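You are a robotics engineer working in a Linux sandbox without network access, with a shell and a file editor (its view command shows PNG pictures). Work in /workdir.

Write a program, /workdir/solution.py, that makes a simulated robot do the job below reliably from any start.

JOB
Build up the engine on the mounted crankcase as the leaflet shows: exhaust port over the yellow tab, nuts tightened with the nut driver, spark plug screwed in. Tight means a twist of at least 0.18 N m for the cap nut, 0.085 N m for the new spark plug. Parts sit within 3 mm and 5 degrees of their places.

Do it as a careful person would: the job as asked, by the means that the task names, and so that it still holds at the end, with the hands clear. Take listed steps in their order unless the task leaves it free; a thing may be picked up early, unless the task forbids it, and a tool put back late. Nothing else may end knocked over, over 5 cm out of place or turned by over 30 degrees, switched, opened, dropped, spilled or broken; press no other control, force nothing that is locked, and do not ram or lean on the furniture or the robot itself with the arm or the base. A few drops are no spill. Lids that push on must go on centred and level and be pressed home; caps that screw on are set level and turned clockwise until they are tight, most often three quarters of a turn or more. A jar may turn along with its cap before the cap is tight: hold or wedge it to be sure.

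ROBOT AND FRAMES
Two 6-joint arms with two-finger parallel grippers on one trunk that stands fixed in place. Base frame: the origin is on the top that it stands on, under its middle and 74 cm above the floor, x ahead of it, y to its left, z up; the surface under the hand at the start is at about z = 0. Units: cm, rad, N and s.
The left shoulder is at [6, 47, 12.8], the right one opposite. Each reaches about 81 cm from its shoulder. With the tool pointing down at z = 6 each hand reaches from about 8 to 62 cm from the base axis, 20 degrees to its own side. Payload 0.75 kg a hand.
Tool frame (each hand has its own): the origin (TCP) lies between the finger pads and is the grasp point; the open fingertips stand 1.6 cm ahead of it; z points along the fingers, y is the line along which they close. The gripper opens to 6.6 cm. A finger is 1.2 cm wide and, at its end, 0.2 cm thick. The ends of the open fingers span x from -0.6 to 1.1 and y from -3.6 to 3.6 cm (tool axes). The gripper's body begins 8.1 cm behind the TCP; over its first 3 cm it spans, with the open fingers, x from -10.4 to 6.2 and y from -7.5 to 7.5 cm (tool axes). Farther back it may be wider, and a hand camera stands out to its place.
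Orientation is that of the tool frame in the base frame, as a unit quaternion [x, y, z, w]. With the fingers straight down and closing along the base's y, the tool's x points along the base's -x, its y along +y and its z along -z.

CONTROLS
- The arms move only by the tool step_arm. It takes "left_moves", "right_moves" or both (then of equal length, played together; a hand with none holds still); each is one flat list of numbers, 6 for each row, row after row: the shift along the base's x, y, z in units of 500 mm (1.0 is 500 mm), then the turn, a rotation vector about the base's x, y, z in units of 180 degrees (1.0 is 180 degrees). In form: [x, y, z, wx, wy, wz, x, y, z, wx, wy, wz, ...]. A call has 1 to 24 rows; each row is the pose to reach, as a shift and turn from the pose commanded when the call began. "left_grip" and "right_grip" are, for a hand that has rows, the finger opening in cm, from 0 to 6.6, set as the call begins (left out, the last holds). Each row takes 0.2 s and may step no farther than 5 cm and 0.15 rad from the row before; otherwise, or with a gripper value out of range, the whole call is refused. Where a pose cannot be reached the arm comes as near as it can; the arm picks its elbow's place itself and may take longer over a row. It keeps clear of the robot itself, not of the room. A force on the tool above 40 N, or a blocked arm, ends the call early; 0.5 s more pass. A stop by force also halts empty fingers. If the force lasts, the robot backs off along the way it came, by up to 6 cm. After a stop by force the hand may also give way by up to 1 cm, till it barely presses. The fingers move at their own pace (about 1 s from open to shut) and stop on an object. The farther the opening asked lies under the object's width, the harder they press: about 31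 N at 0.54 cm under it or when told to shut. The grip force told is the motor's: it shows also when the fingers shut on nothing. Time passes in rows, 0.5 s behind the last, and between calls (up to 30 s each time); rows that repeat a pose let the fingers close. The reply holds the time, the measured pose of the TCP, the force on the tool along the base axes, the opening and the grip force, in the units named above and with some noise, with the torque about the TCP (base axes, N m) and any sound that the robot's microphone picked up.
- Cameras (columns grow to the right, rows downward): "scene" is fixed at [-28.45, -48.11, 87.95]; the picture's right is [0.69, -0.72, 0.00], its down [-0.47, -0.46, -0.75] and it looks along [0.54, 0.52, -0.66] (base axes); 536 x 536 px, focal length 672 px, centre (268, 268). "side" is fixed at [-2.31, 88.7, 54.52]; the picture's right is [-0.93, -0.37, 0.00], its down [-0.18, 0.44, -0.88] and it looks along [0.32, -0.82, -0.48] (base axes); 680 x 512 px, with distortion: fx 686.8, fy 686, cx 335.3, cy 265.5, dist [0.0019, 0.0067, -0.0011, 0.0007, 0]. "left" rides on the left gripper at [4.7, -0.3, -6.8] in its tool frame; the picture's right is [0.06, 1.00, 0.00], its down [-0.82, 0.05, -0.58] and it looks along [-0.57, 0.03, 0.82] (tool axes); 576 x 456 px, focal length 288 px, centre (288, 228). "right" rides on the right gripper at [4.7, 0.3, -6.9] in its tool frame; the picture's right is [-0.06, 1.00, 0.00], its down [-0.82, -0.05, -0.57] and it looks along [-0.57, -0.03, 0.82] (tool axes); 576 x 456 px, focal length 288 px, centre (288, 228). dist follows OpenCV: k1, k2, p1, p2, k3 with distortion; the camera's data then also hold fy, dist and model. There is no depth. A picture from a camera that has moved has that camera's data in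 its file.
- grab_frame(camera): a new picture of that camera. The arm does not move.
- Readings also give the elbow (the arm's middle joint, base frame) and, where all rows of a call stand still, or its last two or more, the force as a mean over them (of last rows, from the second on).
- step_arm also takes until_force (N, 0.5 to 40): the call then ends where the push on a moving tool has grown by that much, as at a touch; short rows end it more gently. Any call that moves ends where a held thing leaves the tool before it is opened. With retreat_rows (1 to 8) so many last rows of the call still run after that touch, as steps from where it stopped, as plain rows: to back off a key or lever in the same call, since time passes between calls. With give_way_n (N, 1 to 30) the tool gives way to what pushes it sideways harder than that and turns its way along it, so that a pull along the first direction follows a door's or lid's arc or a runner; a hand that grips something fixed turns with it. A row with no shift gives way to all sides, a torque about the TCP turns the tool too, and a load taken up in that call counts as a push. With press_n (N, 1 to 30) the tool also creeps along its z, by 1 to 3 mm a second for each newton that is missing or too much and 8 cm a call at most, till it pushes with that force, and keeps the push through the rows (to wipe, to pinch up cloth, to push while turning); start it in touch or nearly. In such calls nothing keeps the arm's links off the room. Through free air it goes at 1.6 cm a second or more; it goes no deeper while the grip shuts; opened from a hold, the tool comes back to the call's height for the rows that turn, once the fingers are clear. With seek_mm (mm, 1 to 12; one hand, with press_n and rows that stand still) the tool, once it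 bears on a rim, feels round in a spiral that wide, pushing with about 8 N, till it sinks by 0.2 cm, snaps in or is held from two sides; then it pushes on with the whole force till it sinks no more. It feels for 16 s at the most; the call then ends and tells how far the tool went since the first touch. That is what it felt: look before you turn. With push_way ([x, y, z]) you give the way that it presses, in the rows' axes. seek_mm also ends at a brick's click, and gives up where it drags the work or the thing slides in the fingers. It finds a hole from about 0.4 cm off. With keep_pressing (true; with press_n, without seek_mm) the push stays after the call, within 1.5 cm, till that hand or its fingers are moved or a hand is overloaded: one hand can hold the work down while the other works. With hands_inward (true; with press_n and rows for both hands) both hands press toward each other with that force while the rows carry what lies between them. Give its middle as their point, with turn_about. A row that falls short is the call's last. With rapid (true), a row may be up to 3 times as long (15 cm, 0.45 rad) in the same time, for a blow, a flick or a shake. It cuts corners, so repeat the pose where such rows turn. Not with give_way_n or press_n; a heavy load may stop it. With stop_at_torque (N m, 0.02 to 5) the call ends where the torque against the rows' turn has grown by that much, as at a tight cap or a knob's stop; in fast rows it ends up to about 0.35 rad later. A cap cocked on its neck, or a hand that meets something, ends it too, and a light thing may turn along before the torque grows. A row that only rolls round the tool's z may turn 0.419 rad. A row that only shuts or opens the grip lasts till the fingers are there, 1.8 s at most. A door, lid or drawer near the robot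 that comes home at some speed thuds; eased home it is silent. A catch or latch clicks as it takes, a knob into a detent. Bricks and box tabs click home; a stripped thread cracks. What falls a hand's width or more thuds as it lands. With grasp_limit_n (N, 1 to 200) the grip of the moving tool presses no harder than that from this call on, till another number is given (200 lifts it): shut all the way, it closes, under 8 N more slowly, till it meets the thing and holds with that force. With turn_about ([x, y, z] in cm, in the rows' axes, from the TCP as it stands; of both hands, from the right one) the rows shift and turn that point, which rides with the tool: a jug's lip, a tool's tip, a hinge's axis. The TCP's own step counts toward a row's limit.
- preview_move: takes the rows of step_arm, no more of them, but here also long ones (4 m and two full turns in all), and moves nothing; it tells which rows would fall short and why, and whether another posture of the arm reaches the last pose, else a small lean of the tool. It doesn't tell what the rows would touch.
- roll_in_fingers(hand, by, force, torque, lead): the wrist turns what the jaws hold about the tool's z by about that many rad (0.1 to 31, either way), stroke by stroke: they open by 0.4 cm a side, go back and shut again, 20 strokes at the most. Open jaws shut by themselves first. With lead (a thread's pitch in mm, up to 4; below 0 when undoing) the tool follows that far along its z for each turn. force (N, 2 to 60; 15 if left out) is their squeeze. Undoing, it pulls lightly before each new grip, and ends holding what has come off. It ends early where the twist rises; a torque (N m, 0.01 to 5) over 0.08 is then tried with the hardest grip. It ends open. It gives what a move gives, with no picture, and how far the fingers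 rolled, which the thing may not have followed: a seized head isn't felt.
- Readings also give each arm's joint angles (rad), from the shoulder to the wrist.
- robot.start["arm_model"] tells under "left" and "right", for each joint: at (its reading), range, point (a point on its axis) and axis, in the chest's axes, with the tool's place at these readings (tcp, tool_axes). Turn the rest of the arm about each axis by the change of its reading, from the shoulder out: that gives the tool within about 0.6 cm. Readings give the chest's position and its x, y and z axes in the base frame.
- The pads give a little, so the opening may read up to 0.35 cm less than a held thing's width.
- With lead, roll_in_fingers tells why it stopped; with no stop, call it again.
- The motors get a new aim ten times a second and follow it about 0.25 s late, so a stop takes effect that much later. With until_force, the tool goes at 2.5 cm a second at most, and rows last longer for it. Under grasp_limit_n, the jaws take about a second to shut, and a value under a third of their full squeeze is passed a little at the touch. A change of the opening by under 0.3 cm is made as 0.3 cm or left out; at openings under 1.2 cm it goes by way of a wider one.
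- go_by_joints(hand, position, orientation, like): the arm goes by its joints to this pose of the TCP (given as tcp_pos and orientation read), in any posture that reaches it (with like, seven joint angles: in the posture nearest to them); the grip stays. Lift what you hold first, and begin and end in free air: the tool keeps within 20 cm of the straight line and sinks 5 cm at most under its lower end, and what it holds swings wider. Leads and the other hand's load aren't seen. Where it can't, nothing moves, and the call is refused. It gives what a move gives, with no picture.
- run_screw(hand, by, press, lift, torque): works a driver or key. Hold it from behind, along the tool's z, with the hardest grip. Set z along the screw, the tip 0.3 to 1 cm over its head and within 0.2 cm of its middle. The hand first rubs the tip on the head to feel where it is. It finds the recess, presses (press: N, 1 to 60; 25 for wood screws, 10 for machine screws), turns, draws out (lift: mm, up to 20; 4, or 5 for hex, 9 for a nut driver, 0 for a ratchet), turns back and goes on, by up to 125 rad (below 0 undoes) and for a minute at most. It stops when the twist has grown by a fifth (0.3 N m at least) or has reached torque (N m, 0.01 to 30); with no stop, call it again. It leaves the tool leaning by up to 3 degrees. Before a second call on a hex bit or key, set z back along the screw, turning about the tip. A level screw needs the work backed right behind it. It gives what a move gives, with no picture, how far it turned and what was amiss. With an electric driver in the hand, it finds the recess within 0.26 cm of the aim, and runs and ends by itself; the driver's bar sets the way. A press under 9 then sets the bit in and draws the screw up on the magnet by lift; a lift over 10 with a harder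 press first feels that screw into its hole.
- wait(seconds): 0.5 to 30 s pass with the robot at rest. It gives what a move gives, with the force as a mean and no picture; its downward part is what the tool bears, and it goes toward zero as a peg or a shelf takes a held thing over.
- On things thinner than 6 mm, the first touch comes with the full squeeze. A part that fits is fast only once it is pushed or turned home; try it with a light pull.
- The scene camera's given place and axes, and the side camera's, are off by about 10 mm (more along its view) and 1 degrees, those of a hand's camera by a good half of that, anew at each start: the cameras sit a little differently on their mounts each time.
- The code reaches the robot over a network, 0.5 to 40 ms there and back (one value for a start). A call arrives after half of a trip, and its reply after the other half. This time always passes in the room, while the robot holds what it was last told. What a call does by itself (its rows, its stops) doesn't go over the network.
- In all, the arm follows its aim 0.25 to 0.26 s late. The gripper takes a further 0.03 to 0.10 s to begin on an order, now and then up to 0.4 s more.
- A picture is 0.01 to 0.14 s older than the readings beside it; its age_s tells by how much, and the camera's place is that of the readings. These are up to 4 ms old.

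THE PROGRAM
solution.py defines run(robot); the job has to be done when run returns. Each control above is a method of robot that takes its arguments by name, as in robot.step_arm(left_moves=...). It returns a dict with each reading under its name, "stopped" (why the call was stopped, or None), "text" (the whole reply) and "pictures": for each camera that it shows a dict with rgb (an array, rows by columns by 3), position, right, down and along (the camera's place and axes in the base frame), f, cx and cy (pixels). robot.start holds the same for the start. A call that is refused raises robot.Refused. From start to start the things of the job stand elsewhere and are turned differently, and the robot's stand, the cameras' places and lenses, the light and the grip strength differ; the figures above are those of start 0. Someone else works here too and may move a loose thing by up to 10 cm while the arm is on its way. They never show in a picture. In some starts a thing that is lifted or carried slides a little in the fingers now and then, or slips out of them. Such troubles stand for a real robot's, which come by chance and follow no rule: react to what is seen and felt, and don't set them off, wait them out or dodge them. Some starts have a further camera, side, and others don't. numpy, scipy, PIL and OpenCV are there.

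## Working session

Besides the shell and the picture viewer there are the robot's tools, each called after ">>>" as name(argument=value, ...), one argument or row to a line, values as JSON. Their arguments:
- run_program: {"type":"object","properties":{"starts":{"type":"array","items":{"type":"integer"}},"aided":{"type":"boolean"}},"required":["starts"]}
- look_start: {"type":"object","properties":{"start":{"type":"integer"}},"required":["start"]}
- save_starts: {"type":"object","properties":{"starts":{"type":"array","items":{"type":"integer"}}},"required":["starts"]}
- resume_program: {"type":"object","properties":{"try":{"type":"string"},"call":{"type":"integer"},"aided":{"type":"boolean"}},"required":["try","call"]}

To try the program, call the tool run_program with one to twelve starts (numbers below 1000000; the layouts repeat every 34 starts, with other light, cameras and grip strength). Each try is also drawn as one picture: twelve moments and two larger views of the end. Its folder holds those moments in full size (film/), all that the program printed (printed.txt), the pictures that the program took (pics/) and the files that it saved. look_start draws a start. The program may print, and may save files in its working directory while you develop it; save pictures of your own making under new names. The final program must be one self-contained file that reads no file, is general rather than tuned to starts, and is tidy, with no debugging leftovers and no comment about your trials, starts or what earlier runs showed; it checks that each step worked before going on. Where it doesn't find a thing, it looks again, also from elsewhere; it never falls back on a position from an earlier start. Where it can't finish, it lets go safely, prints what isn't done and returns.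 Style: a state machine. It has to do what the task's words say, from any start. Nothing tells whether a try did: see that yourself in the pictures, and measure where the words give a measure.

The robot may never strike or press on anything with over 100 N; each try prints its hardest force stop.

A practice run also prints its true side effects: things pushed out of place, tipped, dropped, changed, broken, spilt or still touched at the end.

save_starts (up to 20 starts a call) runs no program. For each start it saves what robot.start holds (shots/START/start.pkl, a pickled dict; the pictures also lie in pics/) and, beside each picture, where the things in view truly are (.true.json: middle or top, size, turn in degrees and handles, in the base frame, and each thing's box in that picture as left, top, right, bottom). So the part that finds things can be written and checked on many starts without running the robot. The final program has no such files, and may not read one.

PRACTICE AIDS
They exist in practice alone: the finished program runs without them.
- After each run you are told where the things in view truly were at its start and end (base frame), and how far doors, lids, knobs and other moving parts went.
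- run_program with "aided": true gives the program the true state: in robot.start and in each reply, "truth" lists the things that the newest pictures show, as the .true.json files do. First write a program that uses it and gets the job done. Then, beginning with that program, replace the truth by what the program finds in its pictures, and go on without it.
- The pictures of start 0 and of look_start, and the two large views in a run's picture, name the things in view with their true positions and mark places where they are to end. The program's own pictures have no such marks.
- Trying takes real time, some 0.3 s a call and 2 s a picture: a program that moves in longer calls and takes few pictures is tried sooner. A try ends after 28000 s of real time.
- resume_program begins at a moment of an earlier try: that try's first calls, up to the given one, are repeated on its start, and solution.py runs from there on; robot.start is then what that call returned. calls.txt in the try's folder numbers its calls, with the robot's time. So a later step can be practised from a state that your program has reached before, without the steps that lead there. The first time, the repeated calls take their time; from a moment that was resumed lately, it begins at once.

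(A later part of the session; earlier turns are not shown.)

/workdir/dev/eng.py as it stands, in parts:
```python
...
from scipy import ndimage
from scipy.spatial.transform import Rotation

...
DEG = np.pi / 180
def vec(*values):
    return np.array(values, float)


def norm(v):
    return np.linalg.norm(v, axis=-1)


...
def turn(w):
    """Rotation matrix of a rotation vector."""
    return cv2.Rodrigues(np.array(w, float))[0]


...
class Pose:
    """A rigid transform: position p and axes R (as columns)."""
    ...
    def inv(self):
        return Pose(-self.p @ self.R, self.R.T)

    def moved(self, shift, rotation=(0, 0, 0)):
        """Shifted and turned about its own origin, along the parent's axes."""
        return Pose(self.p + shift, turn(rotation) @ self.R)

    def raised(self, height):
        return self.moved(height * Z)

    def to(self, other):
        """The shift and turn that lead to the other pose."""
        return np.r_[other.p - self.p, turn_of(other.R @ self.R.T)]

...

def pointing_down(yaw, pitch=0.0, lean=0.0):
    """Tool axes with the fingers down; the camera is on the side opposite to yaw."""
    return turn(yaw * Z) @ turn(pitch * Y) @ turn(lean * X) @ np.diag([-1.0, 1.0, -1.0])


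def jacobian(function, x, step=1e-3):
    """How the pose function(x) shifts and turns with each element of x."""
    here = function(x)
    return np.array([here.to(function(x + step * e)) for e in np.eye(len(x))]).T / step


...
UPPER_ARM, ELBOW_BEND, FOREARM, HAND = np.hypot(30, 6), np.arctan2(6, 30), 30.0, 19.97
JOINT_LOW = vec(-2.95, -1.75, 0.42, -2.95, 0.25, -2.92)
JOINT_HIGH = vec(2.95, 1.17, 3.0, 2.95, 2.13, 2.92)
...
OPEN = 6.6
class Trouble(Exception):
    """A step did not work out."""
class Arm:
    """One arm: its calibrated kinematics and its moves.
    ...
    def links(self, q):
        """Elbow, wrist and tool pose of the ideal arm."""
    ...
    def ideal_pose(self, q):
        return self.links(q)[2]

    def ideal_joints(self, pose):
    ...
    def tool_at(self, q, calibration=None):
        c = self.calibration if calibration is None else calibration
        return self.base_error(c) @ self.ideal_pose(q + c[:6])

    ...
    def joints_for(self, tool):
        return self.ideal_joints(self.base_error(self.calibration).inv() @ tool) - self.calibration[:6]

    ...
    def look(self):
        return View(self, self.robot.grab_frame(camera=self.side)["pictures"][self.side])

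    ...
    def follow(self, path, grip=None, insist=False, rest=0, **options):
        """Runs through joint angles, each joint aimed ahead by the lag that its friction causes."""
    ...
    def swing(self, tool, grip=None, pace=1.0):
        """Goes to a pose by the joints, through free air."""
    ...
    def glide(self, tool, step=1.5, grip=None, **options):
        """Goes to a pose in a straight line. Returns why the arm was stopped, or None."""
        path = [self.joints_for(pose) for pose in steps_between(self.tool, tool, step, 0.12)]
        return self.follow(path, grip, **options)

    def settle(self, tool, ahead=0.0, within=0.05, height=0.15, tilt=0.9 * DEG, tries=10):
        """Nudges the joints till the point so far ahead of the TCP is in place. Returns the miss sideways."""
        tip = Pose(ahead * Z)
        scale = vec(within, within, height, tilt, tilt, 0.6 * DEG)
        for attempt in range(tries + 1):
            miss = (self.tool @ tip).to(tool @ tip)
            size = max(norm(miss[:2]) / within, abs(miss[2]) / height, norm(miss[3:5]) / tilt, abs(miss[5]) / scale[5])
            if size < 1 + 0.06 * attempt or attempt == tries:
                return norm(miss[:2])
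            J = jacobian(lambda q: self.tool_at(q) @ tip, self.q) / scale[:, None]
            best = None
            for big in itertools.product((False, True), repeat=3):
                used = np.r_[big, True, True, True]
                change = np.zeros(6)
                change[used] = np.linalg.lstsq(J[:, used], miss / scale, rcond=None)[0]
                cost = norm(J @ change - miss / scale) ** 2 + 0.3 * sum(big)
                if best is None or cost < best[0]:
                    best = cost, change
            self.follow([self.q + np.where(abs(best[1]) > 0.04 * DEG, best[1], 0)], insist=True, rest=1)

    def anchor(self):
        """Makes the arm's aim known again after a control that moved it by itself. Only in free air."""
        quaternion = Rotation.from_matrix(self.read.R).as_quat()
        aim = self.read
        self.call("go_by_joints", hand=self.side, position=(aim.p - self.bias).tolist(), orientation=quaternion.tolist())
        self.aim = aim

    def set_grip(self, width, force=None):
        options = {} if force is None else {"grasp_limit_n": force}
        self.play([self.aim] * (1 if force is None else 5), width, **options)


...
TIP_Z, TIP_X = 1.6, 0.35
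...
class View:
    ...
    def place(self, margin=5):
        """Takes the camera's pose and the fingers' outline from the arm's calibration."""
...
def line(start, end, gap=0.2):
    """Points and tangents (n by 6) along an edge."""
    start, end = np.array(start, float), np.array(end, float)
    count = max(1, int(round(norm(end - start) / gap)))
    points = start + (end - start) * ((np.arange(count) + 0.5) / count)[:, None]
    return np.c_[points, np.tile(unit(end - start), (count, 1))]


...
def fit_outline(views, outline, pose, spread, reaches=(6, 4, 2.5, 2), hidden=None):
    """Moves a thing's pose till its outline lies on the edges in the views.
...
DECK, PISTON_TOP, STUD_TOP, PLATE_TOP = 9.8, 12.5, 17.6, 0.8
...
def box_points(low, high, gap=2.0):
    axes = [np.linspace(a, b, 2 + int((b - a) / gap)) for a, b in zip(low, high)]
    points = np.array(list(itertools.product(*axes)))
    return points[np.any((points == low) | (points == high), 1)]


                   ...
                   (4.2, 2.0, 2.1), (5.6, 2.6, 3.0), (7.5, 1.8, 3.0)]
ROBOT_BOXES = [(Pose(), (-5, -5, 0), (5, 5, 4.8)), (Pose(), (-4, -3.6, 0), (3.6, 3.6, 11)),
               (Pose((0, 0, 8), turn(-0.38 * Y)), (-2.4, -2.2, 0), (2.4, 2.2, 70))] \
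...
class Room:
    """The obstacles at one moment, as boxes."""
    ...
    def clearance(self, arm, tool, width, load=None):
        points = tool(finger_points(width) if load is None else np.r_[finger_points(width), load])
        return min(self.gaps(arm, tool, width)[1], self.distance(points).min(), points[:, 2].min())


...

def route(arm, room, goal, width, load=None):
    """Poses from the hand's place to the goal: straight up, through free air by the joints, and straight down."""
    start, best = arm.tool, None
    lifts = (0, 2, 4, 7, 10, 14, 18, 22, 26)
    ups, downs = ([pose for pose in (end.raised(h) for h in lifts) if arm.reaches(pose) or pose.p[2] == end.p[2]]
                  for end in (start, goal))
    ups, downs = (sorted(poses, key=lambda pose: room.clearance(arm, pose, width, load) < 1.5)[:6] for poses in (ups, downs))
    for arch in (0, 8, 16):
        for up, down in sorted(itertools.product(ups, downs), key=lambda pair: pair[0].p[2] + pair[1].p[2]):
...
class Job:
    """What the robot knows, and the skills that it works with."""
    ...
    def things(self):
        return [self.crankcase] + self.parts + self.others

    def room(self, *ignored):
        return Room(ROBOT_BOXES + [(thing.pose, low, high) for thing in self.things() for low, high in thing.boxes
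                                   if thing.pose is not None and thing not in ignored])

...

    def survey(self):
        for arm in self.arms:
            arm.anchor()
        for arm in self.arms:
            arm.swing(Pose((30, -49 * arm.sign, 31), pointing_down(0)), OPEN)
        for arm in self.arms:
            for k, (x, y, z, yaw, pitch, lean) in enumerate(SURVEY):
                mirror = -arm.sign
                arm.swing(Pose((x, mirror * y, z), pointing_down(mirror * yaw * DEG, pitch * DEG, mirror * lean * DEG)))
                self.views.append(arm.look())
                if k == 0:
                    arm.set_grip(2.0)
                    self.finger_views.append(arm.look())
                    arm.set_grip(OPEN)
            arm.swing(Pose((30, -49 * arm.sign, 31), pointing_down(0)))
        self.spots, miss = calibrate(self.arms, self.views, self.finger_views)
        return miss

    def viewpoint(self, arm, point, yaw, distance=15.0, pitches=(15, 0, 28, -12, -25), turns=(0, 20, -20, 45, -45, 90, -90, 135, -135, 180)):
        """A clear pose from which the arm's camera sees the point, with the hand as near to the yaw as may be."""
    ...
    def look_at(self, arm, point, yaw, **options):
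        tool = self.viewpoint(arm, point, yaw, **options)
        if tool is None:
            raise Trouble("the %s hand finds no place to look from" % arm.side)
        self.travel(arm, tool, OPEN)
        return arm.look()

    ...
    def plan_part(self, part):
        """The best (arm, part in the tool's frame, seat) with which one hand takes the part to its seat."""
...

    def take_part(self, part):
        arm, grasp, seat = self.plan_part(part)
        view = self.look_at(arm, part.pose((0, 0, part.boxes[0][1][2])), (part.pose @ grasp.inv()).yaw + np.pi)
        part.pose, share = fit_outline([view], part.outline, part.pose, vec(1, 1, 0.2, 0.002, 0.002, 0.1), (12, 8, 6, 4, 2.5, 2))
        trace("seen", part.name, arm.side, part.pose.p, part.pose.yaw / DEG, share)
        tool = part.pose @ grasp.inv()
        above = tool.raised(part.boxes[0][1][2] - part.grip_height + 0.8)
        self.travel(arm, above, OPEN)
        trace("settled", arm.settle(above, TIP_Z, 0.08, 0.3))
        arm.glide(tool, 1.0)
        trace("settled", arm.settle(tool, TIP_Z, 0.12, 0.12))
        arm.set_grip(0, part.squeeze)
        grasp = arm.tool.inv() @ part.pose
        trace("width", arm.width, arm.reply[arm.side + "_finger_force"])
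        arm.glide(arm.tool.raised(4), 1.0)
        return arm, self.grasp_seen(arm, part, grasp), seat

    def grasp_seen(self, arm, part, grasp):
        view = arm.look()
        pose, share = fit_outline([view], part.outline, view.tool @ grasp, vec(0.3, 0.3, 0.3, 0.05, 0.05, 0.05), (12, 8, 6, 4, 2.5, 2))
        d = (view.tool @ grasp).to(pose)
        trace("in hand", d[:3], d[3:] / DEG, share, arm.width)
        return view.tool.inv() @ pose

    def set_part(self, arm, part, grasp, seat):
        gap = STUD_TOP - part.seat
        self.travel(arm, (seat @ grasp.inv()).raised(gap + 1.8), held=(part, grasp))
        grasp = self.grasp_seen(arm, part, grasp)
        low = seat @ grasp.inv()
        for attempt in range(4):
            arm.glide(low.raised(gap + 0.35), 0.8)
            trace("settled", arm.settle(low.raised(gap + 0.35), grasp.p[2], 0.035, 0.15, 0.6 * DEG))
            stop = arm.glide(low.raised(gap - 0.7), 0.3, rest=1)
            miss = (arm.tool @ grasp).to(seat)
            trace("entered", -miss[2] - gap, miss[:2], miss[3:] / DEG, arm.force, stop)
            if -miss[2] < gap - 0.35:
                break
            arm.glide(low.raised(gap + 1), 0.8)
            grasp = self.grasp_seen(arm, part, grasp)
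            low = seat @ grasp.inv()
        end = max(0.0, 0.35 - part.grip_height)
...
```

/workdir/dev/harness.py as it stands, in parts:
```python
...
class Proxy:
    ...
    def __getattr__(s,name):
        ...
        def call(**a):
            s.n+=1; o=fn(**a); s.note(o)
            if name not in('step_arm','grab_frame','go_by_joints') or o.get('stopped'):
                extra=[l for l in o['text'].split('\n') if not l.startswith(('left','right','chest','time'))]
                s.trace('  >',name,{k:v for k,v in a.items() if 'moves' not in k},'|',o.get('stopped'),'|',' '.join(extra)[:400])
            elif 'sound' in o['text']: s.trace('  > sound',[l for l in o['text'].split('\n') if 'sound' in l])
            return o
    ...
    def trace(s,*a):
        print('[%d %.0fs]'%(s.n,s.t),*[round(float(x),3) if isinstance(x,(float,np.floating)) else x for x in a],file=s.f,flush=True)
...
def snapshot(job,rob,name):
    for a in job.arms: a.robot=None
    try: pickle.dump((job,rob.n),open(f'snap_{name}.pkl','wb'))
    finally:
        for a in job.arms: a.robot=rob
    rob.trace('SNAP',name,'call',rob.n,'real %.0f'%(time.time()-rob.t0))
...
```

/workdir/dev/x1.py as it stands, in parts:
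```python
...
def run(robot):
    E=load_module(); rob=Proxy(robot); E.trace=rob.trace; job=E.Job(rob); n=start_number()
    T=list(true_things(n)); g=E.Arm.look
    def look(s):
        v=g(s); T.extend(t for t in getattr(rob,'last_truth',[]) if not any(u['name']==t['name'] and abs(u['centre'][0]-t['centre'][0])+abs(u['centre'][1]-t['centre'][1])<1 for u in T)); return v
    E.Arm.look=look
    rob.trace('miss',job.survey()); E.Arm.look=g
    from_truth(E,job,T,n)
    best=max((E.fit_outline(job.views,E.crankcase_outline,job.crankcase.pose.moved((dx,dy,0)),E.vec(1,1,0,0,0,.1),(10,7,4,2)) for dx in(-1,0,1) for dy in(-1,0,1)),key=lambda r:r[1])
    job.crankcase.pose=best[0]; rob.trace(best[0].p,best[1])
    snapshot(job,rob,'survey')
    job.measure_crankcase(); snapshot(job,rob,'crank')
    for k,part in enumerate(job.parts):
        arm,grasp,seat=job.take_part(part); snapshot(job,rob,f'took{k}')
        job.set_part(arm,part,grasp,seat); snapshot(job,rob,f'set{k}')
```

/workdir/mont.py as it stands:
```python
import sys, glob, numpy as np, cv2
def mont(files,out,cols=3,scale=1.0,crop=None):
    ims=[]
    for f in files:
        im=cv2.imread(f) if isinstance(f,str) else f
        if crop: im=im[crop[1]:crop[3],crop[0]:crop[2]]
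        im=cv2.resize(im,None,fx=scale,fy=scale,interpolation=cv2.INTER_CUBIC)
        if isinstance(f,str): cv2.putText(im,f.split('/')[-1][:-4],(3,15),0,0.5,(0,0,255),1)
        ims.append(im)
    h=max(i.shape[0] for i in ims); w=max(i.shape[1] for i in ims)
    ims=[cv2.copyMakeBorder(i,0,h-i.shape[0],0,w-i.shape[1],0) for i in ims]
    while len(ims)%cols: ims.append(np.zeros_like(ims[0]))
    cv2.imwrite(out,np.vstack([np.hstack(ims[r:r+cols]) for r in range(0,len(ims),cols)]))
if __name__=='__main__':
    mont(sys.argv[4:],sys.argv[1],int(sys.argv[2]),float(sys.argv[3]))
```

View /workdir/view/m.png

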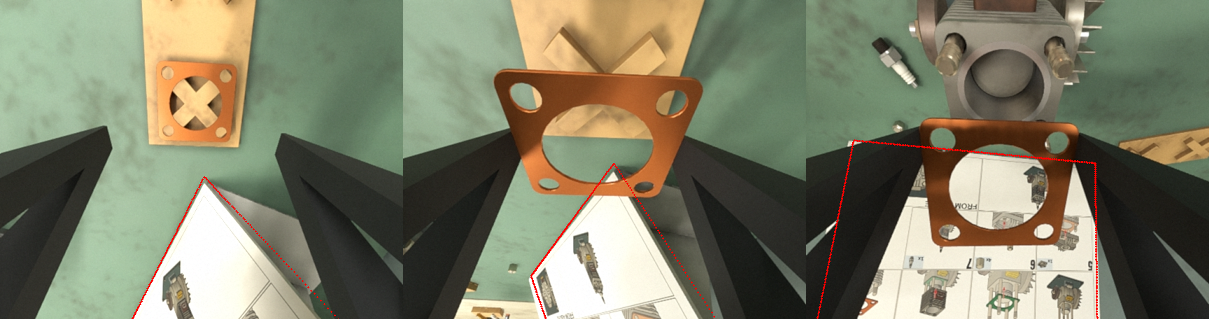

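```bash
cd /workdir; python3 - <<'E'
import re
p='src/h_plan.py'; s=open(p).read()
i=s.index('def route(')
s=s[:i]+'''def arm_boxes(arm):
    """An arm as an obstacle for the other one."""
    elbow, wrist, _ = arm.links(arm.q)
    boxes = [(arm.tool, (-3, -7.5, -10.5), (6.5, 7.5, -6.5)), (arm.tool, (-10.5, -3.5, -23), (3.5, 3.5, -10)),
             (arm.tool, (-2.5, -5.5, -7), (2.5, 5.5, TIP_Z))]
    for start, end in ((arm.shoulder, elbow), (elbow, wrist)):
        boxes.append((Pose(start, axes_along(end - start)), (-4.5, -4.5, -4), (4.5, 4.5, norm(end - start) + 3)))
    return boxes


def route(arm, room, goal, width, load=None, margin=2.5):
    """Joint angles to pass through on a clear way to the goal: a lazily checked road map with random stops."""
    ends, chance = [arm.tool, goal], np.random.default_rng(0)
    tight = [min(margin, 0.8 * room.clearance(arm, end, width, load) - 0.05) for end in ends]

    def clear(q):
        tool = arm.tool_at(q)
        need = min([margin] + [gap + 0.2 * norm(end.to(tool) * (1, 1, 1, 8, 8, 8)) for gap, end in zip(tight, ends)])
        return room.clearance(arm, tool, width, load) >= need

    def passable(a, b):
        count = 2 + int(abs(b - a) @ JOINT_LEVERS / 2.5)
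        return all(clear(a + (b - a) * k / count) for k in chance.permutation(np.arange(1, count)))

    nodes, known = [arm.q, arm.joints_for(goal)], {}
    fresh = [arm.joints_for(end.moved(far * way)) for end in ends for way in (Z, -end.R[:, 2]) for far in (3, 6, 10, 15, 21)]
    for _ in range(6):
        nodes += [q for q in fresh if np.all(q > JOINT_LOW) and np.all(q < JOINT_HIGH) and clear(q)]
        lengths = norm((np.array(nodes)[:, None] - nodes) * JOINT_LEVERS) + 6
        for _ in range(150):
            for pair, good in known.items():
                if not good:
                    lengths[pair] = lengths[pair[::-1]] = 0
            before = csgraph.dijkstra(lengths, indices=1, return_predecessors=True)[1]
            if before[0] < 0:
                break
            way = [0]
            while way[-1] != 1:
                way.append(before[way[-1]])
            for pair in zip(way, way[1:]):
                if pair not in known:
                    known[pair] = passable(nodes[pair[0]], nodes[pair[1]])
                if not known[pair]:
                    break
            else:
                return [nodes[k] for k in way[1:]]
        fresh = [nodes[0] + chance.uniform(-0.2, 1.2, 6) * (nodes[1] - nodes[0])
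                 + chance.normal((0, -0.25, -0.1, 0, 0, 0), (0.2, 0.25, 0.3, 0.3, 0.3, 0.3)) for _ in range(25)]
    raise Trouble("the %s arm has no clear way" % arm.side)
'''
s=s.replace('''ROBOT_BOXES =''','''JOINT_LEVERS = vec(50, 50, 38, 20, 20, 12)
ROBOT_BOXES =''')
open(p,'w').write(s)
p='src/a_geometry.py'; s=open(p).read()
s=s.replace("from scipy.spatial.transform","from scipy.sparse import csgraph\nfrom scipy.spatial.transform")
s=s.replace('''def pointing_down(''','''def axes_along(direction):
    """Axes whose z lies along a direction and whose y is level."""
    return turn(np.arctan2(direction[1], direction[0]) * Z) @ turn(np.arctan2(norm(direction[:2]), direction[2]) * Y)


def pointing_down(''')
open(p,'w').write(s)
p='src/k_job.py'; s=open(p).read()
i=s.index('    def room(self'); j=s.index('    def survey(')
s=s[:i]+'''    def other(self, arm):
        return self.arms[arm.side == "left"]

    def room(self, *ignored, beside=None):
        """The obstacles without the ignored things; beside an arm, the other arm is one too."""
        return Room(ROBOT_BOXES + (arm_boxes(self.other(beside)) if beside else [])
                    + [(thing.pose, low, high) for thing in self.things() for low, high in thing.boxes
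                       if thing.pose is not None and thing not in ignored])

    def park(self, arm):
        goal = Pose((30, -52 * arm.sign, 33), pointing_down(0))
        if norm(arm.tool.p - goal.p) > 6:
            self.travel(arm, goal)

    def travel(self, arm, goal, grip=None, held=None):
        """Takes the hand to a pose on a clear way. held is the thing in the hand and its pose in the tool's frame."""
        if goal.p[1] * arm.sign > -32:
            self.park(self.other(arm))
        load = held and held[1](np.concatenate([box_points(low, high) for low, high in held[0].boxes]))
        for q in route(arm, self.room(*(held or ())[:1], beside=arm), goal, max(arm.width, grip or 0), load):
            arm.swing(arm.tool_at(q), grip)

'''+s[j:]
i=s.index('    def take_part(')
s=s[:i]+'''    def take_part(self, part):
        arm, grasp, seat = self.plan_part(part)
        height = part.boxes[0][1][2]
        view = self.look_at(arm, part.pose(height * Z), (part.pose @ grasp.inv()).yaw + np.pi)
        part.pose, share = fit_outline([view], part.outline, part.pose, vec(1, 1, 0.03, 0.002, 0.002, 0.1), (12, 8, 6, 4, 2.5, 2))
        trace("seen", part.name, arm.side, part.pose.p, part.pose.yaw / DEG, share)
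        rise = height - part.grip_height
        self.travel(arm, (part.pose @ grasp.inv()).raised(rise + 3.5), OPEN)
        arm.glide((part.pose @ grasp.inv()).raised(rise + 1.8), 0.9)
        near = arm.look()
        part.pose, share = fit_outline([view, near], part.outline, part.pose, vec(0.3, 0.3, 0.2, 0.005, 0.005, 0.05), (6, 4, 2.5, 2))
        trace("seen", part.name, arm.side, part.pose.p, part.pose.yaw / DEG, share)
        arm.descend(part.pose @ grasp.inv(), TIP_Z * Z, [rise + 0.6, rise - 0.3, 0])
        arm.set_grip(0, part.squeeze)
        grasp = arm.tool.inv() @ part.pose
        trace("width", arm.width, arm.reply[arm.side + "_finger_force"])
        arm.glide(arm.tool.raised(4), 1.0)
        return arm, self.grasp_seen(arm, part, grasp), seat

    def grasp_seen(self, arm, part, grasp):
        view, best = arm.look(), (None, -1)
        for pivot in (0, 8, -8, 16, -16, 24, -24, 32, -32, 40, -40):
            guess = view.tool @ Pose(TIP_Z * Z, turn(pivot * DEG * Y)) @ Pose(-TIP_Z * Z) @ grasp
            fit = fit_outline([view], part.outline, guess, vec(0.3, 0.3, 0.3, 0.1, 0.1, 0.1), (16, 12, 8, 6, 4, 2.5, 2))
            best = max(best, fit, key=lambda found: found[1])
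            if best[1] > 0.55:
                break
        d = (view.tool @ grasp).to(best[0])
        trace("in hand", d[:3], d[3:] / DEG, best[1], arm.width, pivot)
        return view.tool.inv() @ best[0]

    def set_part(self, arm, part, grasp, seat):
        gap = STUD_TOP - part.seat
        self.travel(arm, (seat @ grasp.inv()).raised(gap + 2.5), held=(part, grasp))
        for attempt in range(4):
            grasp = self.grasp_seen(arm, part, grasp)
            low = seat @ grasp.inv()
            arm.descend(low.raised(gap), grasp.p, [1.4, 0.6], 0.05)
            arm.press(-Z, 8, seek_mm=5)
            miss = (arm.tool @ grasp).to(seat)
            trace("sought", -miss[2], gap, miss[:2], miss[3:] / DEG, arm.force)
            now = self.grasp_seen(arm, part, grasp)
            if (arm.tool @ now).p[2] < seat.p[2] + gap - 0.5:
                break
            arm.glide(low.raised(gap + 2.5), 0.8)
            arm.anchor()
        arm.set_grip(OPEN, 200)
        trace("opened", (arm.tool @ grasp).to(seat)[:3])
        part.pose = seat
        arm.glide(low.raised(gap + 3.5 - part.grip_height), 1.5)
        before = arm.read
        arm.anchor()
        trace("anchor", before.to(arm.read)[:3])
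        arm.look()
'''
open(p,'w').write(s)
p='src/b_arm.py'; s=open(p).read()
i=s.index('    def settle('); j=s.index('    def anchor(')
s=s[:i]+'''    def settle(self, tool, point, within=0.1, tries=4):
        """Nudges the waist and the wrist till a point of the tool is over its place. Returns the miss sideways."""
        tip, free = Pose(point), [0, 3, 4, 5]
        scale = vec(within, within, np.inf, 1.2 * DEG, 1.2 * DEG, 0.6 * DEG)
        for attempt in range(tries + 1):
            miss = (self.tool @ tip).to(tool @ tip)
            trace("   miss", miss[:3], miss[3:] / DEG)
            if (norm(miss[:2]) < within * (1 + 0.15 * attempt) and abs(miss[5]) < 1.0 * DEG) or attempt == tries:
                return norm(miss[:2])
            J = jacobian(lambda q: self.tool_at(q) @ tip, self.q) / scale[:, None]
            change = np.zeros(6)
            change[free] = np.linalg.lstsq(J[:, free], miss / scale, rcond=None)[0]
            self.follow([self.q + np.where(abs(change) > 0.04 * DEG, change, 0)], insist=True, rest=1)

    def descend(self, tool, point, heights, within=0.12):
        """Comes down to a pose by way of some heights over it, and centres a point of the tool at each."""
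        for height in heights:
            for insist in (False, True, True):
                if self.tool(point)[2] - tool(point)[2] > height + 0.2:
                    if self.glide(tool.raised(height), 0.5, insist=insist):
                        raise Trouble("the %s hand met something on its way down" % self.side)
            self.settle(tool.raised(height), point, within)

    def press(self, way, force, rows=2, **options):
        """Creeps along a direction till it pushes with the force."""
        stopped = self.play([self.aim] * rows, press_n=force, push_way=way.tolist(), **options)
        self.aim = self.ideal_pose(self.q + self.friction.mean(0))
        return stopped

'''+s[j:]
open(p,'w').write(s)
p='dev/harness.py'; s=open(p).read()
s=s.replace("if name not in('step_arm','grab_frame','go_by_joints') or o.get('stopped'):","if name not in('step_arm','grab_frame','go_by_joints') or o.get('stopped') or 'press_n' in a:")
s+='''
def record_moves(E):
    """log each play for the friction model"""
    play=E.Arm.play; f=open('moves.pkl','wb')
    def p(s,aims,grip=None,**o):
        q0=s.q.copy(); a0=s.ideal_joints(s.aim); r=play(s,aims,grip,**o)
        pickle.dump(dict(side=s.side,n=s.robot.n,q0=q0,a0=a0,aims=np.array([s.ideal_joints(a) for a in aims]),q=s.q.copy(),stop=r,opt=o,grip=grip,width=s.width,force=s.force,moment=s.reply[s.side+'_moment']),f); f.flush(); return r
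    E.Arm.play=p
'''
open(p,'w').write(s)
p='dev/x1.py'; s=open(p).read()
s=s.replace("job=E.Job(rob);","record_moves(E); job=E.Job(rob);")
s+='''    closeups(E,job,rob); snapshot(job,rob,'close')
def closeups(E,job,rob):
    job.close={}
    for th in job.others:
        if not any(k in th.name for k in('nut','plug')) or 'stand' in th.name: continue
        pt=th.pose((0,0,.7 if 'driver' not in th.name else 7)); arm=job.arms[int(pt[1]<0)]; out=np.arctan2(*(pt-arm.shoulder)[1::-1]); L=job.close[th]=[]
        for yaw,pit in((0,(15,25,0)),(80,(-15,0)),(-80,(-15,0))):
            try: L.append(job.look_at(arm,pt,out+yaw*E.DEG,distance=12 if 'driver' not in th.name else 16,pitches=pit if 'driver' not in th.name else(-35,-25,-15)))
            except E.Trouble as t: rob.trace(th.name,t)
'''
open(p,'w').write(s)
E
cat > dev/t28.py <<'E'
from off import *
import eng as E
E.trace=print
job,n=pickle.load(open('/workdir/runs/010_start22/snap_set0.pkl','rb'))
part=job.parts[1]; arm,grasp,seat=job.plan_part(part)
tool=job.viewpoint(arm,part.pose(5.4*Z),(part.pose@grasp.inv()).yaw+np.pi); print(arm.side,tool.p,tool.R[:,2],arm.tool.p)
o=job.other(arm); t=time.time(); r=route(o,job.room(beside=o),Pose((30,52,33),pointing_down(0)),6.6); print(len(r),time.time()-t); o.q=r[-1]
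t=time.time(); r=route(arm,job.room(beside=arm),tool,6.6); print([arm.tool_at(q).p for q in r],time.time()-t)
E
python3 build.py; cd dev; python3 t28.py
```

```text
plans barrel 3
right [10.89  2.01 12.94] [-0.03 -0.26 -0.97] [ 29.96 -49.17  31.  ]
1 0.10500049591064453
[array([  5.86, -11.46,  47.12]), array([10.89,  2.01, 12.94])] 0.8091526031494141
```

>>> run_program(
  starts=[10,13,1,22],
  aided=true,
)

```text
start 10: the program ran to its end; ended at 444 s after 251 calls; force stops 0; side effects: none; picture: runs/011_start10/film.png
truly, at the start (base frame, cm): green base gasket middle [41.0, 25.4, 1.6], turned -92.0 degrees; finned cylinder barrel middle [39.6, -16.8, 2.7], turned -148.0 degrees; copper head gasket middle [40.6, 15.8, 1.6], turned -92.0 degrees; cylinder head middle [24.6, 8.3, 1.3], turned -30.0 degrees; cap nut middle [22.1, -3.9, 0.7], turned 30.0 degrees; cap nut middle [44.4, -4.7, 0.7], turned 8.0 degrees; cap nut middle [40.9, -0.8, 0.7], turned -168.0 degrees; cap nut middle [37.7, -40.4, 2.3], turned 168.0 degrees; new spark plug middle [21.7, -16.9, 1.0], turned -122.0 degrees; gasket rest middle [40.8, 20.6, 0.8], turned -92.0 degrees; peg board middle [38.4, -35.3, 1.0], turned -89.0 degrees; engine leaflet middle [59.7, -6.8, 13.3], turned -83.0 degrees; teal nut driver middle [33.9, -50.1, 8.5], turned -87.0 degrees
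truly, at the end (base frame, cm): green base gasket middle [32.0, -8.0, 9.9], turned -90.0 degrees; finned cylinder barrel middle [31.4, -8.0, 12.7], turned -91.0 degrees; copper head gasket middle [31.9, -7.9, 15.4], turned -90.0 degrees; cylinder head middle [32.0, -8.0, 16.8], turned -1.0 degrees; cap nut middle [22.1, -3.9, 0.7], turned 30.0 degrees; cap nut middle [44.4, -4.7, 0.7], turned 8.0 degrees; cap nut middle [40.9, -0.8, 0.7], turned -168.0 degrees; cap nut middle [37.7, -40.4, 2.3], turned 168.0 degrees; new spark plug middle [21.7, -16.9, 1.0], turned -122.0 degrees; teal nut driver middle [33.9, -50.1, 8.5], turned -87.0 degrees; nut driver stand middle [33.9, -50.1, 2.0], turned -87.0 degrees; peg board middle [38.4, -35.3, 1.0], turned -89.0 degrees

start 13: the program ran to its end; ended at 449 s after 261 calls; force stops 0; side effects: none; picture: runs/011_start13/film.png
truly, at the start (base frame, cm): green base gasket middle [37.0, 12.7, 1.6], turned -94.0 degrees; finned cylinder barrel middle [20.4, -3.5, 2.7], turned -14.0 degrees; copper head gasket middle [36.3, 3.2, 1.6], turned -94.0 degrees; cylinder head middle [24.4, 16.8, 1.3], turned -115.0 degrees; cap nut middle [42.1, -28.6, 0.7], turned 82.0 degrees; cap nut middle [44.6, -38.5, 0.7], turned 81.0 degrees; cap nut middle [28.7, -37.6, 0.7], turned 124.0 degrees; cap nut middle [28.8, -33.6, 0.7], turned 81.0 degrees; new spark plug middle [17.9, -16.1, 1.0], turned -7.0 degrees; peg board middle [36.0, -35.0, 1.0], turned -90.0 degrees; teal nut driver middle [32.6, -55.6, 8.5], turned -52.0 degrees; nut driver stand middle [32.6, -55.6, 2.0], turned -52.0 degrees; engine leaflet middle [58.6, -13.5, 13.3], turned -100.0 degrees
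truly, at the end (base frame, cm): green base gasket middle [32.0, -8.0, 9.9], turned -89.0 degrees; finned cylinder barrel middle [31.5, -8.0, 12.7], turned -90.0 degrees; copper head gasket middle [32.0, -8.0, 15.4], turned -89.0 degrees; cylinder head middle [32.0, -8.0, 16.8], turned -88.0 degrees; cap nut middle [42.1, -28.6, 0.7], turned 82.0 degrees; cap nut middle [44.6, -38.5, 0.7], turned 81.0 degrees; cap nut middle [28.7, -37.6, 0.7], turned 124.0 degrees; cap nut middle [28.8, -33.6, 0.7], turned 81.0 degrees; new spark plug middle [17.9, -16.1, 1.0], turned -7.0 degrees; teal nut driver middle [32.6, -55.6, 8.5], turned -52.0 degrees; nut driver stand middle [32.6, -55.6, 2.0], turned -52.0 degrees; peg board middle [36.0, -35.0, 1.0], turned -90.0 degrees

start 1: the program ran to its end; ended at 473 s after 252 calls; force stops 0; side effects: none; picture: runs/011_start1/film.png
truly, at the start (base frame, cm): green base gasket middle [49.6, 36.3, 1.6], turned -76.0 degrees; finned cylinder barrel middle [18.2, 3.0, 2.7], turned 144.0 degrees; copper head gasket middle [52.0, 27.0, 1.6], turned -76.0 degrees; cylinder head middle [35.0, 47.0, 1.3], turned 32.0 degrees; cap nut middle [35.8, -25.4, 0.7], turned -119.0 degrees; cap nut middle [30.7, -38.2, 0.7], turned 52.0 degrees; cap nut middle [27.1, 9.8, 0.7], turned -55.0 degrees; cap nut middle [45.9, -12.8, 0.7], turned -136.0 degrees; new spark plug middle [36.9, -9.6, 1.0], turned 118.0 degrees; peg board middle [28.5, -28.5, 1.0], turned -64.0 degrees; gasket rest middle [50.8, 31.6, 0.8], turned -76.0 degrees; engine leaflet middle [61.4, -2.1, 13.3], turned -98.0 degrees; teal nut driver middle [27.0, -45.5, 8.5], turned -107.0 degrees
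truly, at the end (base frame, cm): green base gasket middle [32.0, 2.0, 9.9], turned 1.0 degrees; finned cylinder barrel middle [31.5, 2.1, 12.7], turned -90.0 degrees; copper head gasket middle [32.1, 1.9, 15.4], turned 0.0 degrees; cylinder head middle [32.1, 2.0, 16.8], turned 0.0 degrees; cap nut middle [35.8, -25.4, 0.7], turned -119.0 degrees; cap nut middle [30.7, -38.2, 0.7], turned 52.0 degrees; cap nut middle [27.1, 9.8, 0.7], turned -55.0 degrees; cap nut middle [45.9, -12.8, 0.7], turned -136.0 degrees; new spark plug middle [36.9, -9.6, 1.0], turned 118.0 degrees; teal nut driver middle [27.0, -45.5, 8.5], turned -107.0 degrees; nut driver stand middle [27.0, -45.5, 2.0], turned -107.0 degrees; peg board middle [28.5, -28.5, 1.0], turned -64.0 degrees; gasket rest middle [50.8, 31.6, 0.8], turned -76.0 degrees

start 22: the program crashed; ended at 332 s after 182 calls; force stops 1, the hardest at 47 N; side effects: cylinder head is still touched; head gasket is still touched; picture: runs/011_start22/film.png
truly, at the start (base frame, cm): green base gasket middle [34.6, 23.0, 1.6], turned -82.0 degrees; finned cylinder barrel middle [11.6, 0.2, 2.7], turned 84.0 degrees; copper head gasket middle [36.0, 13.5, 1.6], turned -82.0 degrees; cylinder head middle [12.8, 11.3, 1.3], turned 47.0 degrees; cap nut middle [12.8, -13.6, 0.7], turned 76.0 degrees; cap nut middle [32.9, -35.7, 0.7], turned -23.0 degrees; cap nut middle [15.4, -7.4, 0.7], turned 7.0 degrees; cap nut middle [39.6, -4.5, 0.7], turned 136.0 degrees; new spark plug middle [14.9, -18.8, 1.0], turned 115.0 degrees; gasket rest middle [35.3, 18.2, 0.8], turned -82.0 degrees; peg board middle [26.0, -30.0, 1.0], turned -90.0 degrees; engine leaflet middle [53.7, 5.7, 13.3], turned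 -87.0 degrees; teal nut driver middle [35.7, -48.3, 8.5], turned -119.0 degrees; nut driver stand middle [35.7, -48.3, 2.0], turned -119.0 degrees
truly, at the end (base frame, cm): green base gasket middle [22.0, -3.0, 9.9], turned -89.0 degrees; finned cylinder barrel middle [21.5, -3.0, 12.7], turned -90.0 degrees; copper head gasket middle [13.0, 10.6, 4.6], turned -133.0 degrees; cylinder head middle [12.8, 10.4, 1.3], turned 47.0 degrees; cap nut middle [12.8, -13.6, 0.7], turned 76.0 degrees; cap nut middle [32.9, -35.7, 0.7], turned -23.0 degrees; cap nut middle [15.4, -7.4, 0.7], turned 7.0 degrees; cap nut middle [39.6, -4.5, 0.7], turned 136.0 degrees; new spark plug middle [14.9, -18.8, 1.0], turned 115.0 degrees; teal nut driver middle [35.7, -48.3, 8.5], turned -119.0 degrees; gasket rest middle [35.3, 18.2, 0.8], turned -82.0 degrees; nut driver stand middle [35.7, -48.3, 2.0], turned -119.0 degrees; peg board middle [26.0, -30.0, 1.0], turned -90.0 degrees; engine leaflet middle [53.7, 5.7, 13.3], turned -87.0 degrees
Traceback (most recent call last):
  File "/workdir/dev/x1.py", line 33, in run
    arm,grasp,seat=job.take_part(part); snapshot(job,rob,f'took{k}')
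                   ~~~~~~~~~~~~~^^^^^^
  File "/workdir/runs/011_start22/eng_used.py", line 993, in take_part
    arm.descend(part.pose @ grasp.inv(), TIP_Z * Z, [rise + 0.6, rise - 0.3, 0])
    ~~~~~~~~~~~^^^^^^^^^^^^^^^^^^^^^^^^^^^^^^^^^^^^^^^^^^^^^^^^^^^^^^^^^^^^^^^^^
  File "/workdir/runs/011_start22/eng_used.py", line 284, in descend
    raise Trouble("the %s hand met something on its way down" % self.side)
eng.Trouble: the left hand met something on its way down
```

```bash
cd /workdir; sed -e 's/{.press_n.*seek_mm[^}]*}//' runs/011_start1/log.txt | cut -c1-330; sed -n '/plans head gasket/,$p' runs/011_start22/log.txt | cut -c1-300
```

```text
[46 68s] miss 0.178
[46 68s] [31.81  1.83 -0.  ] 0.768
[46 68s] SNAP survey call 46 real 132
[75 127s] crank left 5 [31.8   1.76 -0.03] [-0.11  0.07 -0.68] 0.733 0.207
[75 127s] crank right 5 [31.81  1.79  0.01] [-0.01 -0.06 -0.7 ] 0.698 0.207
[75 127s] SNAP crank call 75 real 244
[75 127s] plans base gasket 40
[77 152s] seen base gasket left [49.71 35.93  1.49] -76.189 0.97
[80 154s] seen base gasket left [49.72 35.94  1.46] -76.19 0.898
[81 155s]    miss [-0.07 -0.14 -0.08] [ 0.07 -0.22 -0.25]
[82 156s]    miss [ 0.04 -0.05  0.04] [ 0.04 -0.31 -0.05]
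[83 157s]    miss [ 0.    0.15 -0.08] [ 0.07 -0.01  0.4 ]
[84 158s]    miss [ 0.03 -0.14  0.04] [-0.31 -0.22  0.25]
[85 159s]    miss [0.09 0.01 0.06] [-0.05 -0.31 -0.12]
[85 159s]    miss [ 0.09  0.01 -0.19] [-0.05 -0.31 -0.12]
[86 161s] width 5.85 10.5
[88 163s] in hand [-0.13 -0.02  0.02] [-0.55 -0.19  0.17] 0.801 5.85 0
[88 163s] SNAP took0 call 88 real 300
[92 172s] in hand [ 0.01  0.01 -0.02] [-0.09  0.78 -0.09] 0.676 5.85 0
[93 173s]    miss [0.02 0.06 0.71] [-0.82 -0.54 -0.14]
[94 174s]    miss [ 0.05 -0.07  0.91] [-1.24 -0.66  0.13]
[95 175s]    miss [ 0.   -0.07  0.89] [-1.31 -0.43  0.22]
[96 176s]    miss [0.04 0.05 0.87] [-0.76 -0.48 -0.38]
[96 176s]    miss [0.04 0.05 0.07] [-0.76 -0.48 -0.38]
[97 177s]    miss [0.05 0.02 0.05] [-1.   -0.43 -0.02]
[98 178s]    miss [-0.01 -0.06  0.09] [-1.14 -0.48  0.03]
[99 190s]   > step_arm  | None | 
[99 190s] sought 0.966 7.8 [ 0.1  -0.13] [ 0.08 -0.34 -0.07] [  6.1 -12.5   0.1]
[100 190s] in hand [-0.02 -0.02  0.03] [0.07 0.21 0.05] 0.453 5.85 -40
[101 193s] opened [ 0.13 -0.12 -0.95]
[103 196s] anchor [ 0.   -0.01 -0.24]
[104 196s] SNAP set0 call 104 real 377
[104 196s] plans barrel 12
[108 204s] seen barrel left [17.7   2.48 -0.02] -126.061 0.952
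[111 207s] seen barrel left [17.71  2.47  0.02] -126.038 0.843
[112 208s]    miss [-0.07 -0.05  0.05] [-0.25 -0.02  0.23]
[113 209s]    miss [0.05 0.03 0.07] [-0.08  0.03 -0.27]
[116 212s]    miss [ 0.03  0.04 -0.22] [ 0.07  0.06 -0.15]
[117 214s] width 5.97 32.7
[119 215s] in hand [-0.06 -0.04  0.01] [-0.19  0.54 -0.73] 0.809 5.97 0
[119 215s] SNAP took1 call 119 real 412
[123 222s] in hand [-0.01  0.01  0.  ] [0.   0.2  0.76] 0.802 5.97 0
[123 222s]    miss [-0.    0.06  0.55] [-1.72 -1.25 -0.56]
[124 223s]    miss [-0.   -0.16  0.67] [-2.14 -1.04  0.25]
[125 224s]    miss [0.03 0.15 0.54] [-1.42 -1.14  0.21]
[126 225s]    miss [ 0.1  -0.19  0.5 ] [-2.16 -1.3  -0.06]
[127 226s]    miss [-0.05  0.    0.53] [-1.81 -0.88 -0.01]
[128 227s]    miss [-0.01  0.04  1.5 ] [-1.78 -0.97  0.06]
[129 249s]   > step_arm  | None | the left tool went since the first touch: [-0.02, 0.01, 0.01]
[129 249s] sought 0.001 7.6 [ 0.09 -0.05] [ 0.32 -0.24 -0.22] [ 0.1 -4.7 -2.1]
[130 249s] in hand [-0.01 -0.01 -0.02] [ 0.21  0.05 -0.53] 0.766 5.97 0
[131 251s] opened [ 0.14 -0.03  0.01]
[133 253s] anchor [ 0.01 -0.02 -0.2 ]
[134 253s] SNAP set1 call 134 real 549
[134 253s] plans head gasket 52
[137 257s] seen head gasket left [52.02 26.61  1.47] -76.177 0.943
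[140 260s] seen head gasket left [51.99 26.61  1.48] -76.022 0.805
[141 261s]    miss [-0.02  0.01  0.  ] [-0.05 -0.11  0.04]
[142 262s]    miss [-0.01  0.02 -0.03] [-0.13 -0.14 -0.04]
[143 263s]    miss [-0.01 -0.    0.01] [-0.12 -0.2   0.25]
[144 265s] width 5.85 9.2
[146 266s] in hand [0.05 0.09 0.01] [-0.41 -0.4   0.13] 0.796 5.85 0
[146 266s] SNAP took2 call 146 real 573
[150 272s] in hand [ 0.02 -0.01 -0.02] [0.27 0.5  0.12] 0.719 5.85 0
[150 272s]    miss [0.02 0.15 0.19] [-1.23 -1.19 -0.2 ]
[151 273s]    miss [-0.02 -0.01  0.17] [-1.77 -0.99 -0.02]
[152 274s]    miss [-0.06  0.13  0.81] [-0.79 -0.21  0.17]
[153 275s]    miss [0.02 0.04 0.86] [-0.85 -0.57 -0.05]
[154 293s]   > step_arm  | None | the left tool went since the first touch: [0.23, -0.15, 0.06]
[154 293s] sought 0.552 2.2 [-0.16  0.09] [ 0.61  1.06 -3.19] [ 4.6  4.4 11.4]
[155 293s] in hand [-0.11  0.01  0.04] [-1.41 -0.98 -2.74] 0.76 5.89 0
[156 296s] opened [-0.16  0.13 -0.56]
[158 298s] anchor [ 0.02 -0.03 -0.27]
[159 298s] SNAP set2 call 159 real 724
[159 298s] plans head 56
[162 303s] seen head left [35.07 46.78 -0.  ] 31.403 0.875
[165 306s] seen head left [35.07 46.78 -0.02] 31.391 0.775
[166 307s]    miss [-0.09 -0.01 -0.19] [0.2  0.62 0.02]
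[167 308s]    miss [-0.09  0.01 -0.17] [0.21 0.42 0.07]
[169 310s]    miss [-0.02 -0.05  0.02] [-0.28  0.22 -0.13]
[170 312s] width 5.93 32.5
[172 314s] in hand [-0.39 -0.16  0.23] [-24.14  39.49   0.58] 0.627 5.93 40
[172 314s] SNAP took3 call 172 real 753
[175 319s] in hand [ 0.49 -0.06 -0.02] [ -0.25 -42.36  -1.19] 0.411 5.93 -40
[176 322s]    miss [ 0.06 -0.02  0.25] [-0.28  0.04  0.29]
[177 322s]    miss [-0.04  0.2   0.21] [ 0.33 -0.27  0.05]
[178 323s]    miss [0.04 0.05 0.22] [-0.18 -0.31 -0.39]
[179 324s]    miss [0.02 0.08 0.52] [-0.43 -0.34 -0.21]
[180 325s]    miss [ 0.03 -0.03  0.7 ] [-0.87 -0.37  0.05]
[181 344s]   > step_arm  | None | the left tool went since the first touch: [0.19, -0.18, -0.35]
[181 344s] sought -0.442 2.0 [-0.08  0.05] [-1.32 -0.3   0.06] [-7.7 21.   5.7]
[182 344s] in hand [-0.29 -0.13  0.54] [-1.62 42.37  4.6 ] 0.564 5.93 40
[183 347s] opened [-0.05  0.06  0.46]
[185 349s] anchor [ 0.01 -0.02 -0.23]
[186 349s] SNAP set3 call 186 real 955
[252 473s] SNAP close call 252 real 1155
[141 260s] plans head gasket 55
[144 267s] seen head gasket left [35.99 13.55  1.46] -81.838 0.927
[147 270s] seen head gasket left [36.05 13.55  1.43] -81.534 0.848
[148 271s]    miss [ 0.06 -0.04 -0.17] [0.04 0.22 0.05]
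[150 273s]    miss [-0.07 -0.14  0.11] [-0.08 -0.06 -0.04]
[151 274s]    miss [ 0.05 -0.09  0.14] [-0.16 -0.14  0.13]
[151 274s]    miss [ 0.05 -0.09 -0.11] [-0.16 -0.14  0.13]
[152 276s] width 5.83 9.6
[154 277s] in hand [-0.03 -0.02 -0.04] [-0.69  0.03 -0.09] 0.84 5.83 0
[154 277s] SNAP took2 call 154 real 552
[157 282s] in hand [ 0.01 -0.04 -0.  ] [0.39 0.48 0.14] 0.823 5.83 0
[158 283s]    miss [-0.11  0.07  1.01] [-1.41 -0.32  0.12]
[159 284s]    miss [ 0.05 -0.2   1.19] [-2.06 -0.56  0.05]
[160 285s]    miss [ 0.19 -0.15  1.12] [-1.9  -1.05  0.2 ]
[161 286s]    miss [0.02 0.1  1.06] [-1.12 -0.54 -0.14]
[162 287s]    miss [-0.   -0.24  1.05] [-2.03 -0.52 -0.02]
[162 287s]    miss [-0.   -0.24  0.25] [-2.03 -0.52 -0.02]
[163 288s]   > step_arm {} | stopped in row 2 (left hand): the held thing left the tool; the commanded pose is now the measured one | stopped in row 2 (left hand): the held thing left the tool; the commanded pose is now the measured one
[163 288s]    miss [0.02 0.01 0.21] [-1.36 -0.3   0.24]
[164 308s]   > step_arm {'press_n': 8, 'push_way': [-0.0, -0.0, -1.0], 'seek_mm': 5} | None | the left tool went since the first touch: [0.23, -0.67, -0.66]
[164 308s] sought -1.969 2.2 [-0.3   0.82] [1.11 0.47 0.91] [ 3.2 -8.4 14.1]
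[165 308s] in hand [0.25 0.19 0.25] [13.91 -2.54  3.99] 0.412 0.0 -40
[166 314s] opened [-0.54  0.84  1.95]
[168 317s] anchor [-0.02 -0.03 -0.34]
[169 317s] SNAP set2 call 169 real 654
[169 317s] plans head 61
[172 321s] seen head left [12.71 11.34 -0.02] 46.786 0.588
[175 324s] seen head left [12.71 11.33 -0.08] 46.803 0.565
[176 325s]    miss [-0.07  0.01 -0.01] [ 0.2  -0.09  0.08]
[179 328s]    miss [-0.09  0.26 -0.51] [ 0.81  0.21 -0.18]
[180 329s]    miss [-0.1   0.25 -0.52] [ 0.75  0.27 -0.16]
[181 330s]    miss [ 0.02  0.04 -0.49] [ 0.17  0.02 -0.1 ]
[182 332s]   > step_arm {} | stopped in row 5 (left hand): the force on the tool passed its limit at 47 N (the readings are from after the stop); the commanded pose is now the measured one | stops so far: 1, the hardest at 47 N stopped in row 5 (left hand): the force on the tool passed its limit at 
```

```bash
cd /workdir/dev; cat > fr2.py <<'E'
from off import *
import glob
def loadm(f):
    L=[]; h=open(f,'rb')
    while True:
        try: L.append(pickle.load(h))
        except EOFError: return L
def levers(q):
    s1=np.sin(q[1]+ELBOW_BEND); s2=np.sin(q[1]+q[2]); tz=(turn((q[1]+q[2])*Y)@turn(q[3]*Z)@turn(q[4]*Y))[:,2]
    return s1,s2,tz[0]
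if __name__=='__main__':
  ims=[]
  for f in sorted(glob.glob('/workdir/runs/%s_*/moves.pkl'%sys.argv[1])):
    M=loadm(f); row=[]
    for j in range(6):
        im=np.full((300,215,3),255,np.uint8); F=lambda x,y:(int(10+x*195),int(80-y*80))
        for g in np.arange(-2.5,1.1,.5): cv2.line(im,F(0,g),F(1,g),(200,200,200) if g else(0,0,0))
        for m in M:
            if m['stop'] or 'press_n' in m['opt'] or m['grip']==0: continue
            d=(m['q']-m['q0'])[j]/DEG; lag=(m['aims'][-1]-m['q'])[j]/DEG; s1,s2,s3=levers(m['q'])
            x=[abs(m['q'][0])/2,(30*s1*1.0+30*s2*.6+20*s3*.2)/52,(s2*30+s3*7)/37,abs(m['q'][3])/2,m['q'][4]/2.2,abs(m['q'][5])/3][j]
            if abs(d)>.25: cv2.circle(im,F(x,lag),2 if abs(d)>3 else 1,((255,0,0) if d>0 else(0,0,255)) if m['side']=='left' else((255,160,0) if d>0 else(200,0,255)),-1)
        row.append(im)
    ims.append(np.hstack(row))
  cv2.imwrite('/workdir/view/m.png',np.vstack(ims))
E
python3 fr2.py 011
```

```text
(no output)
```

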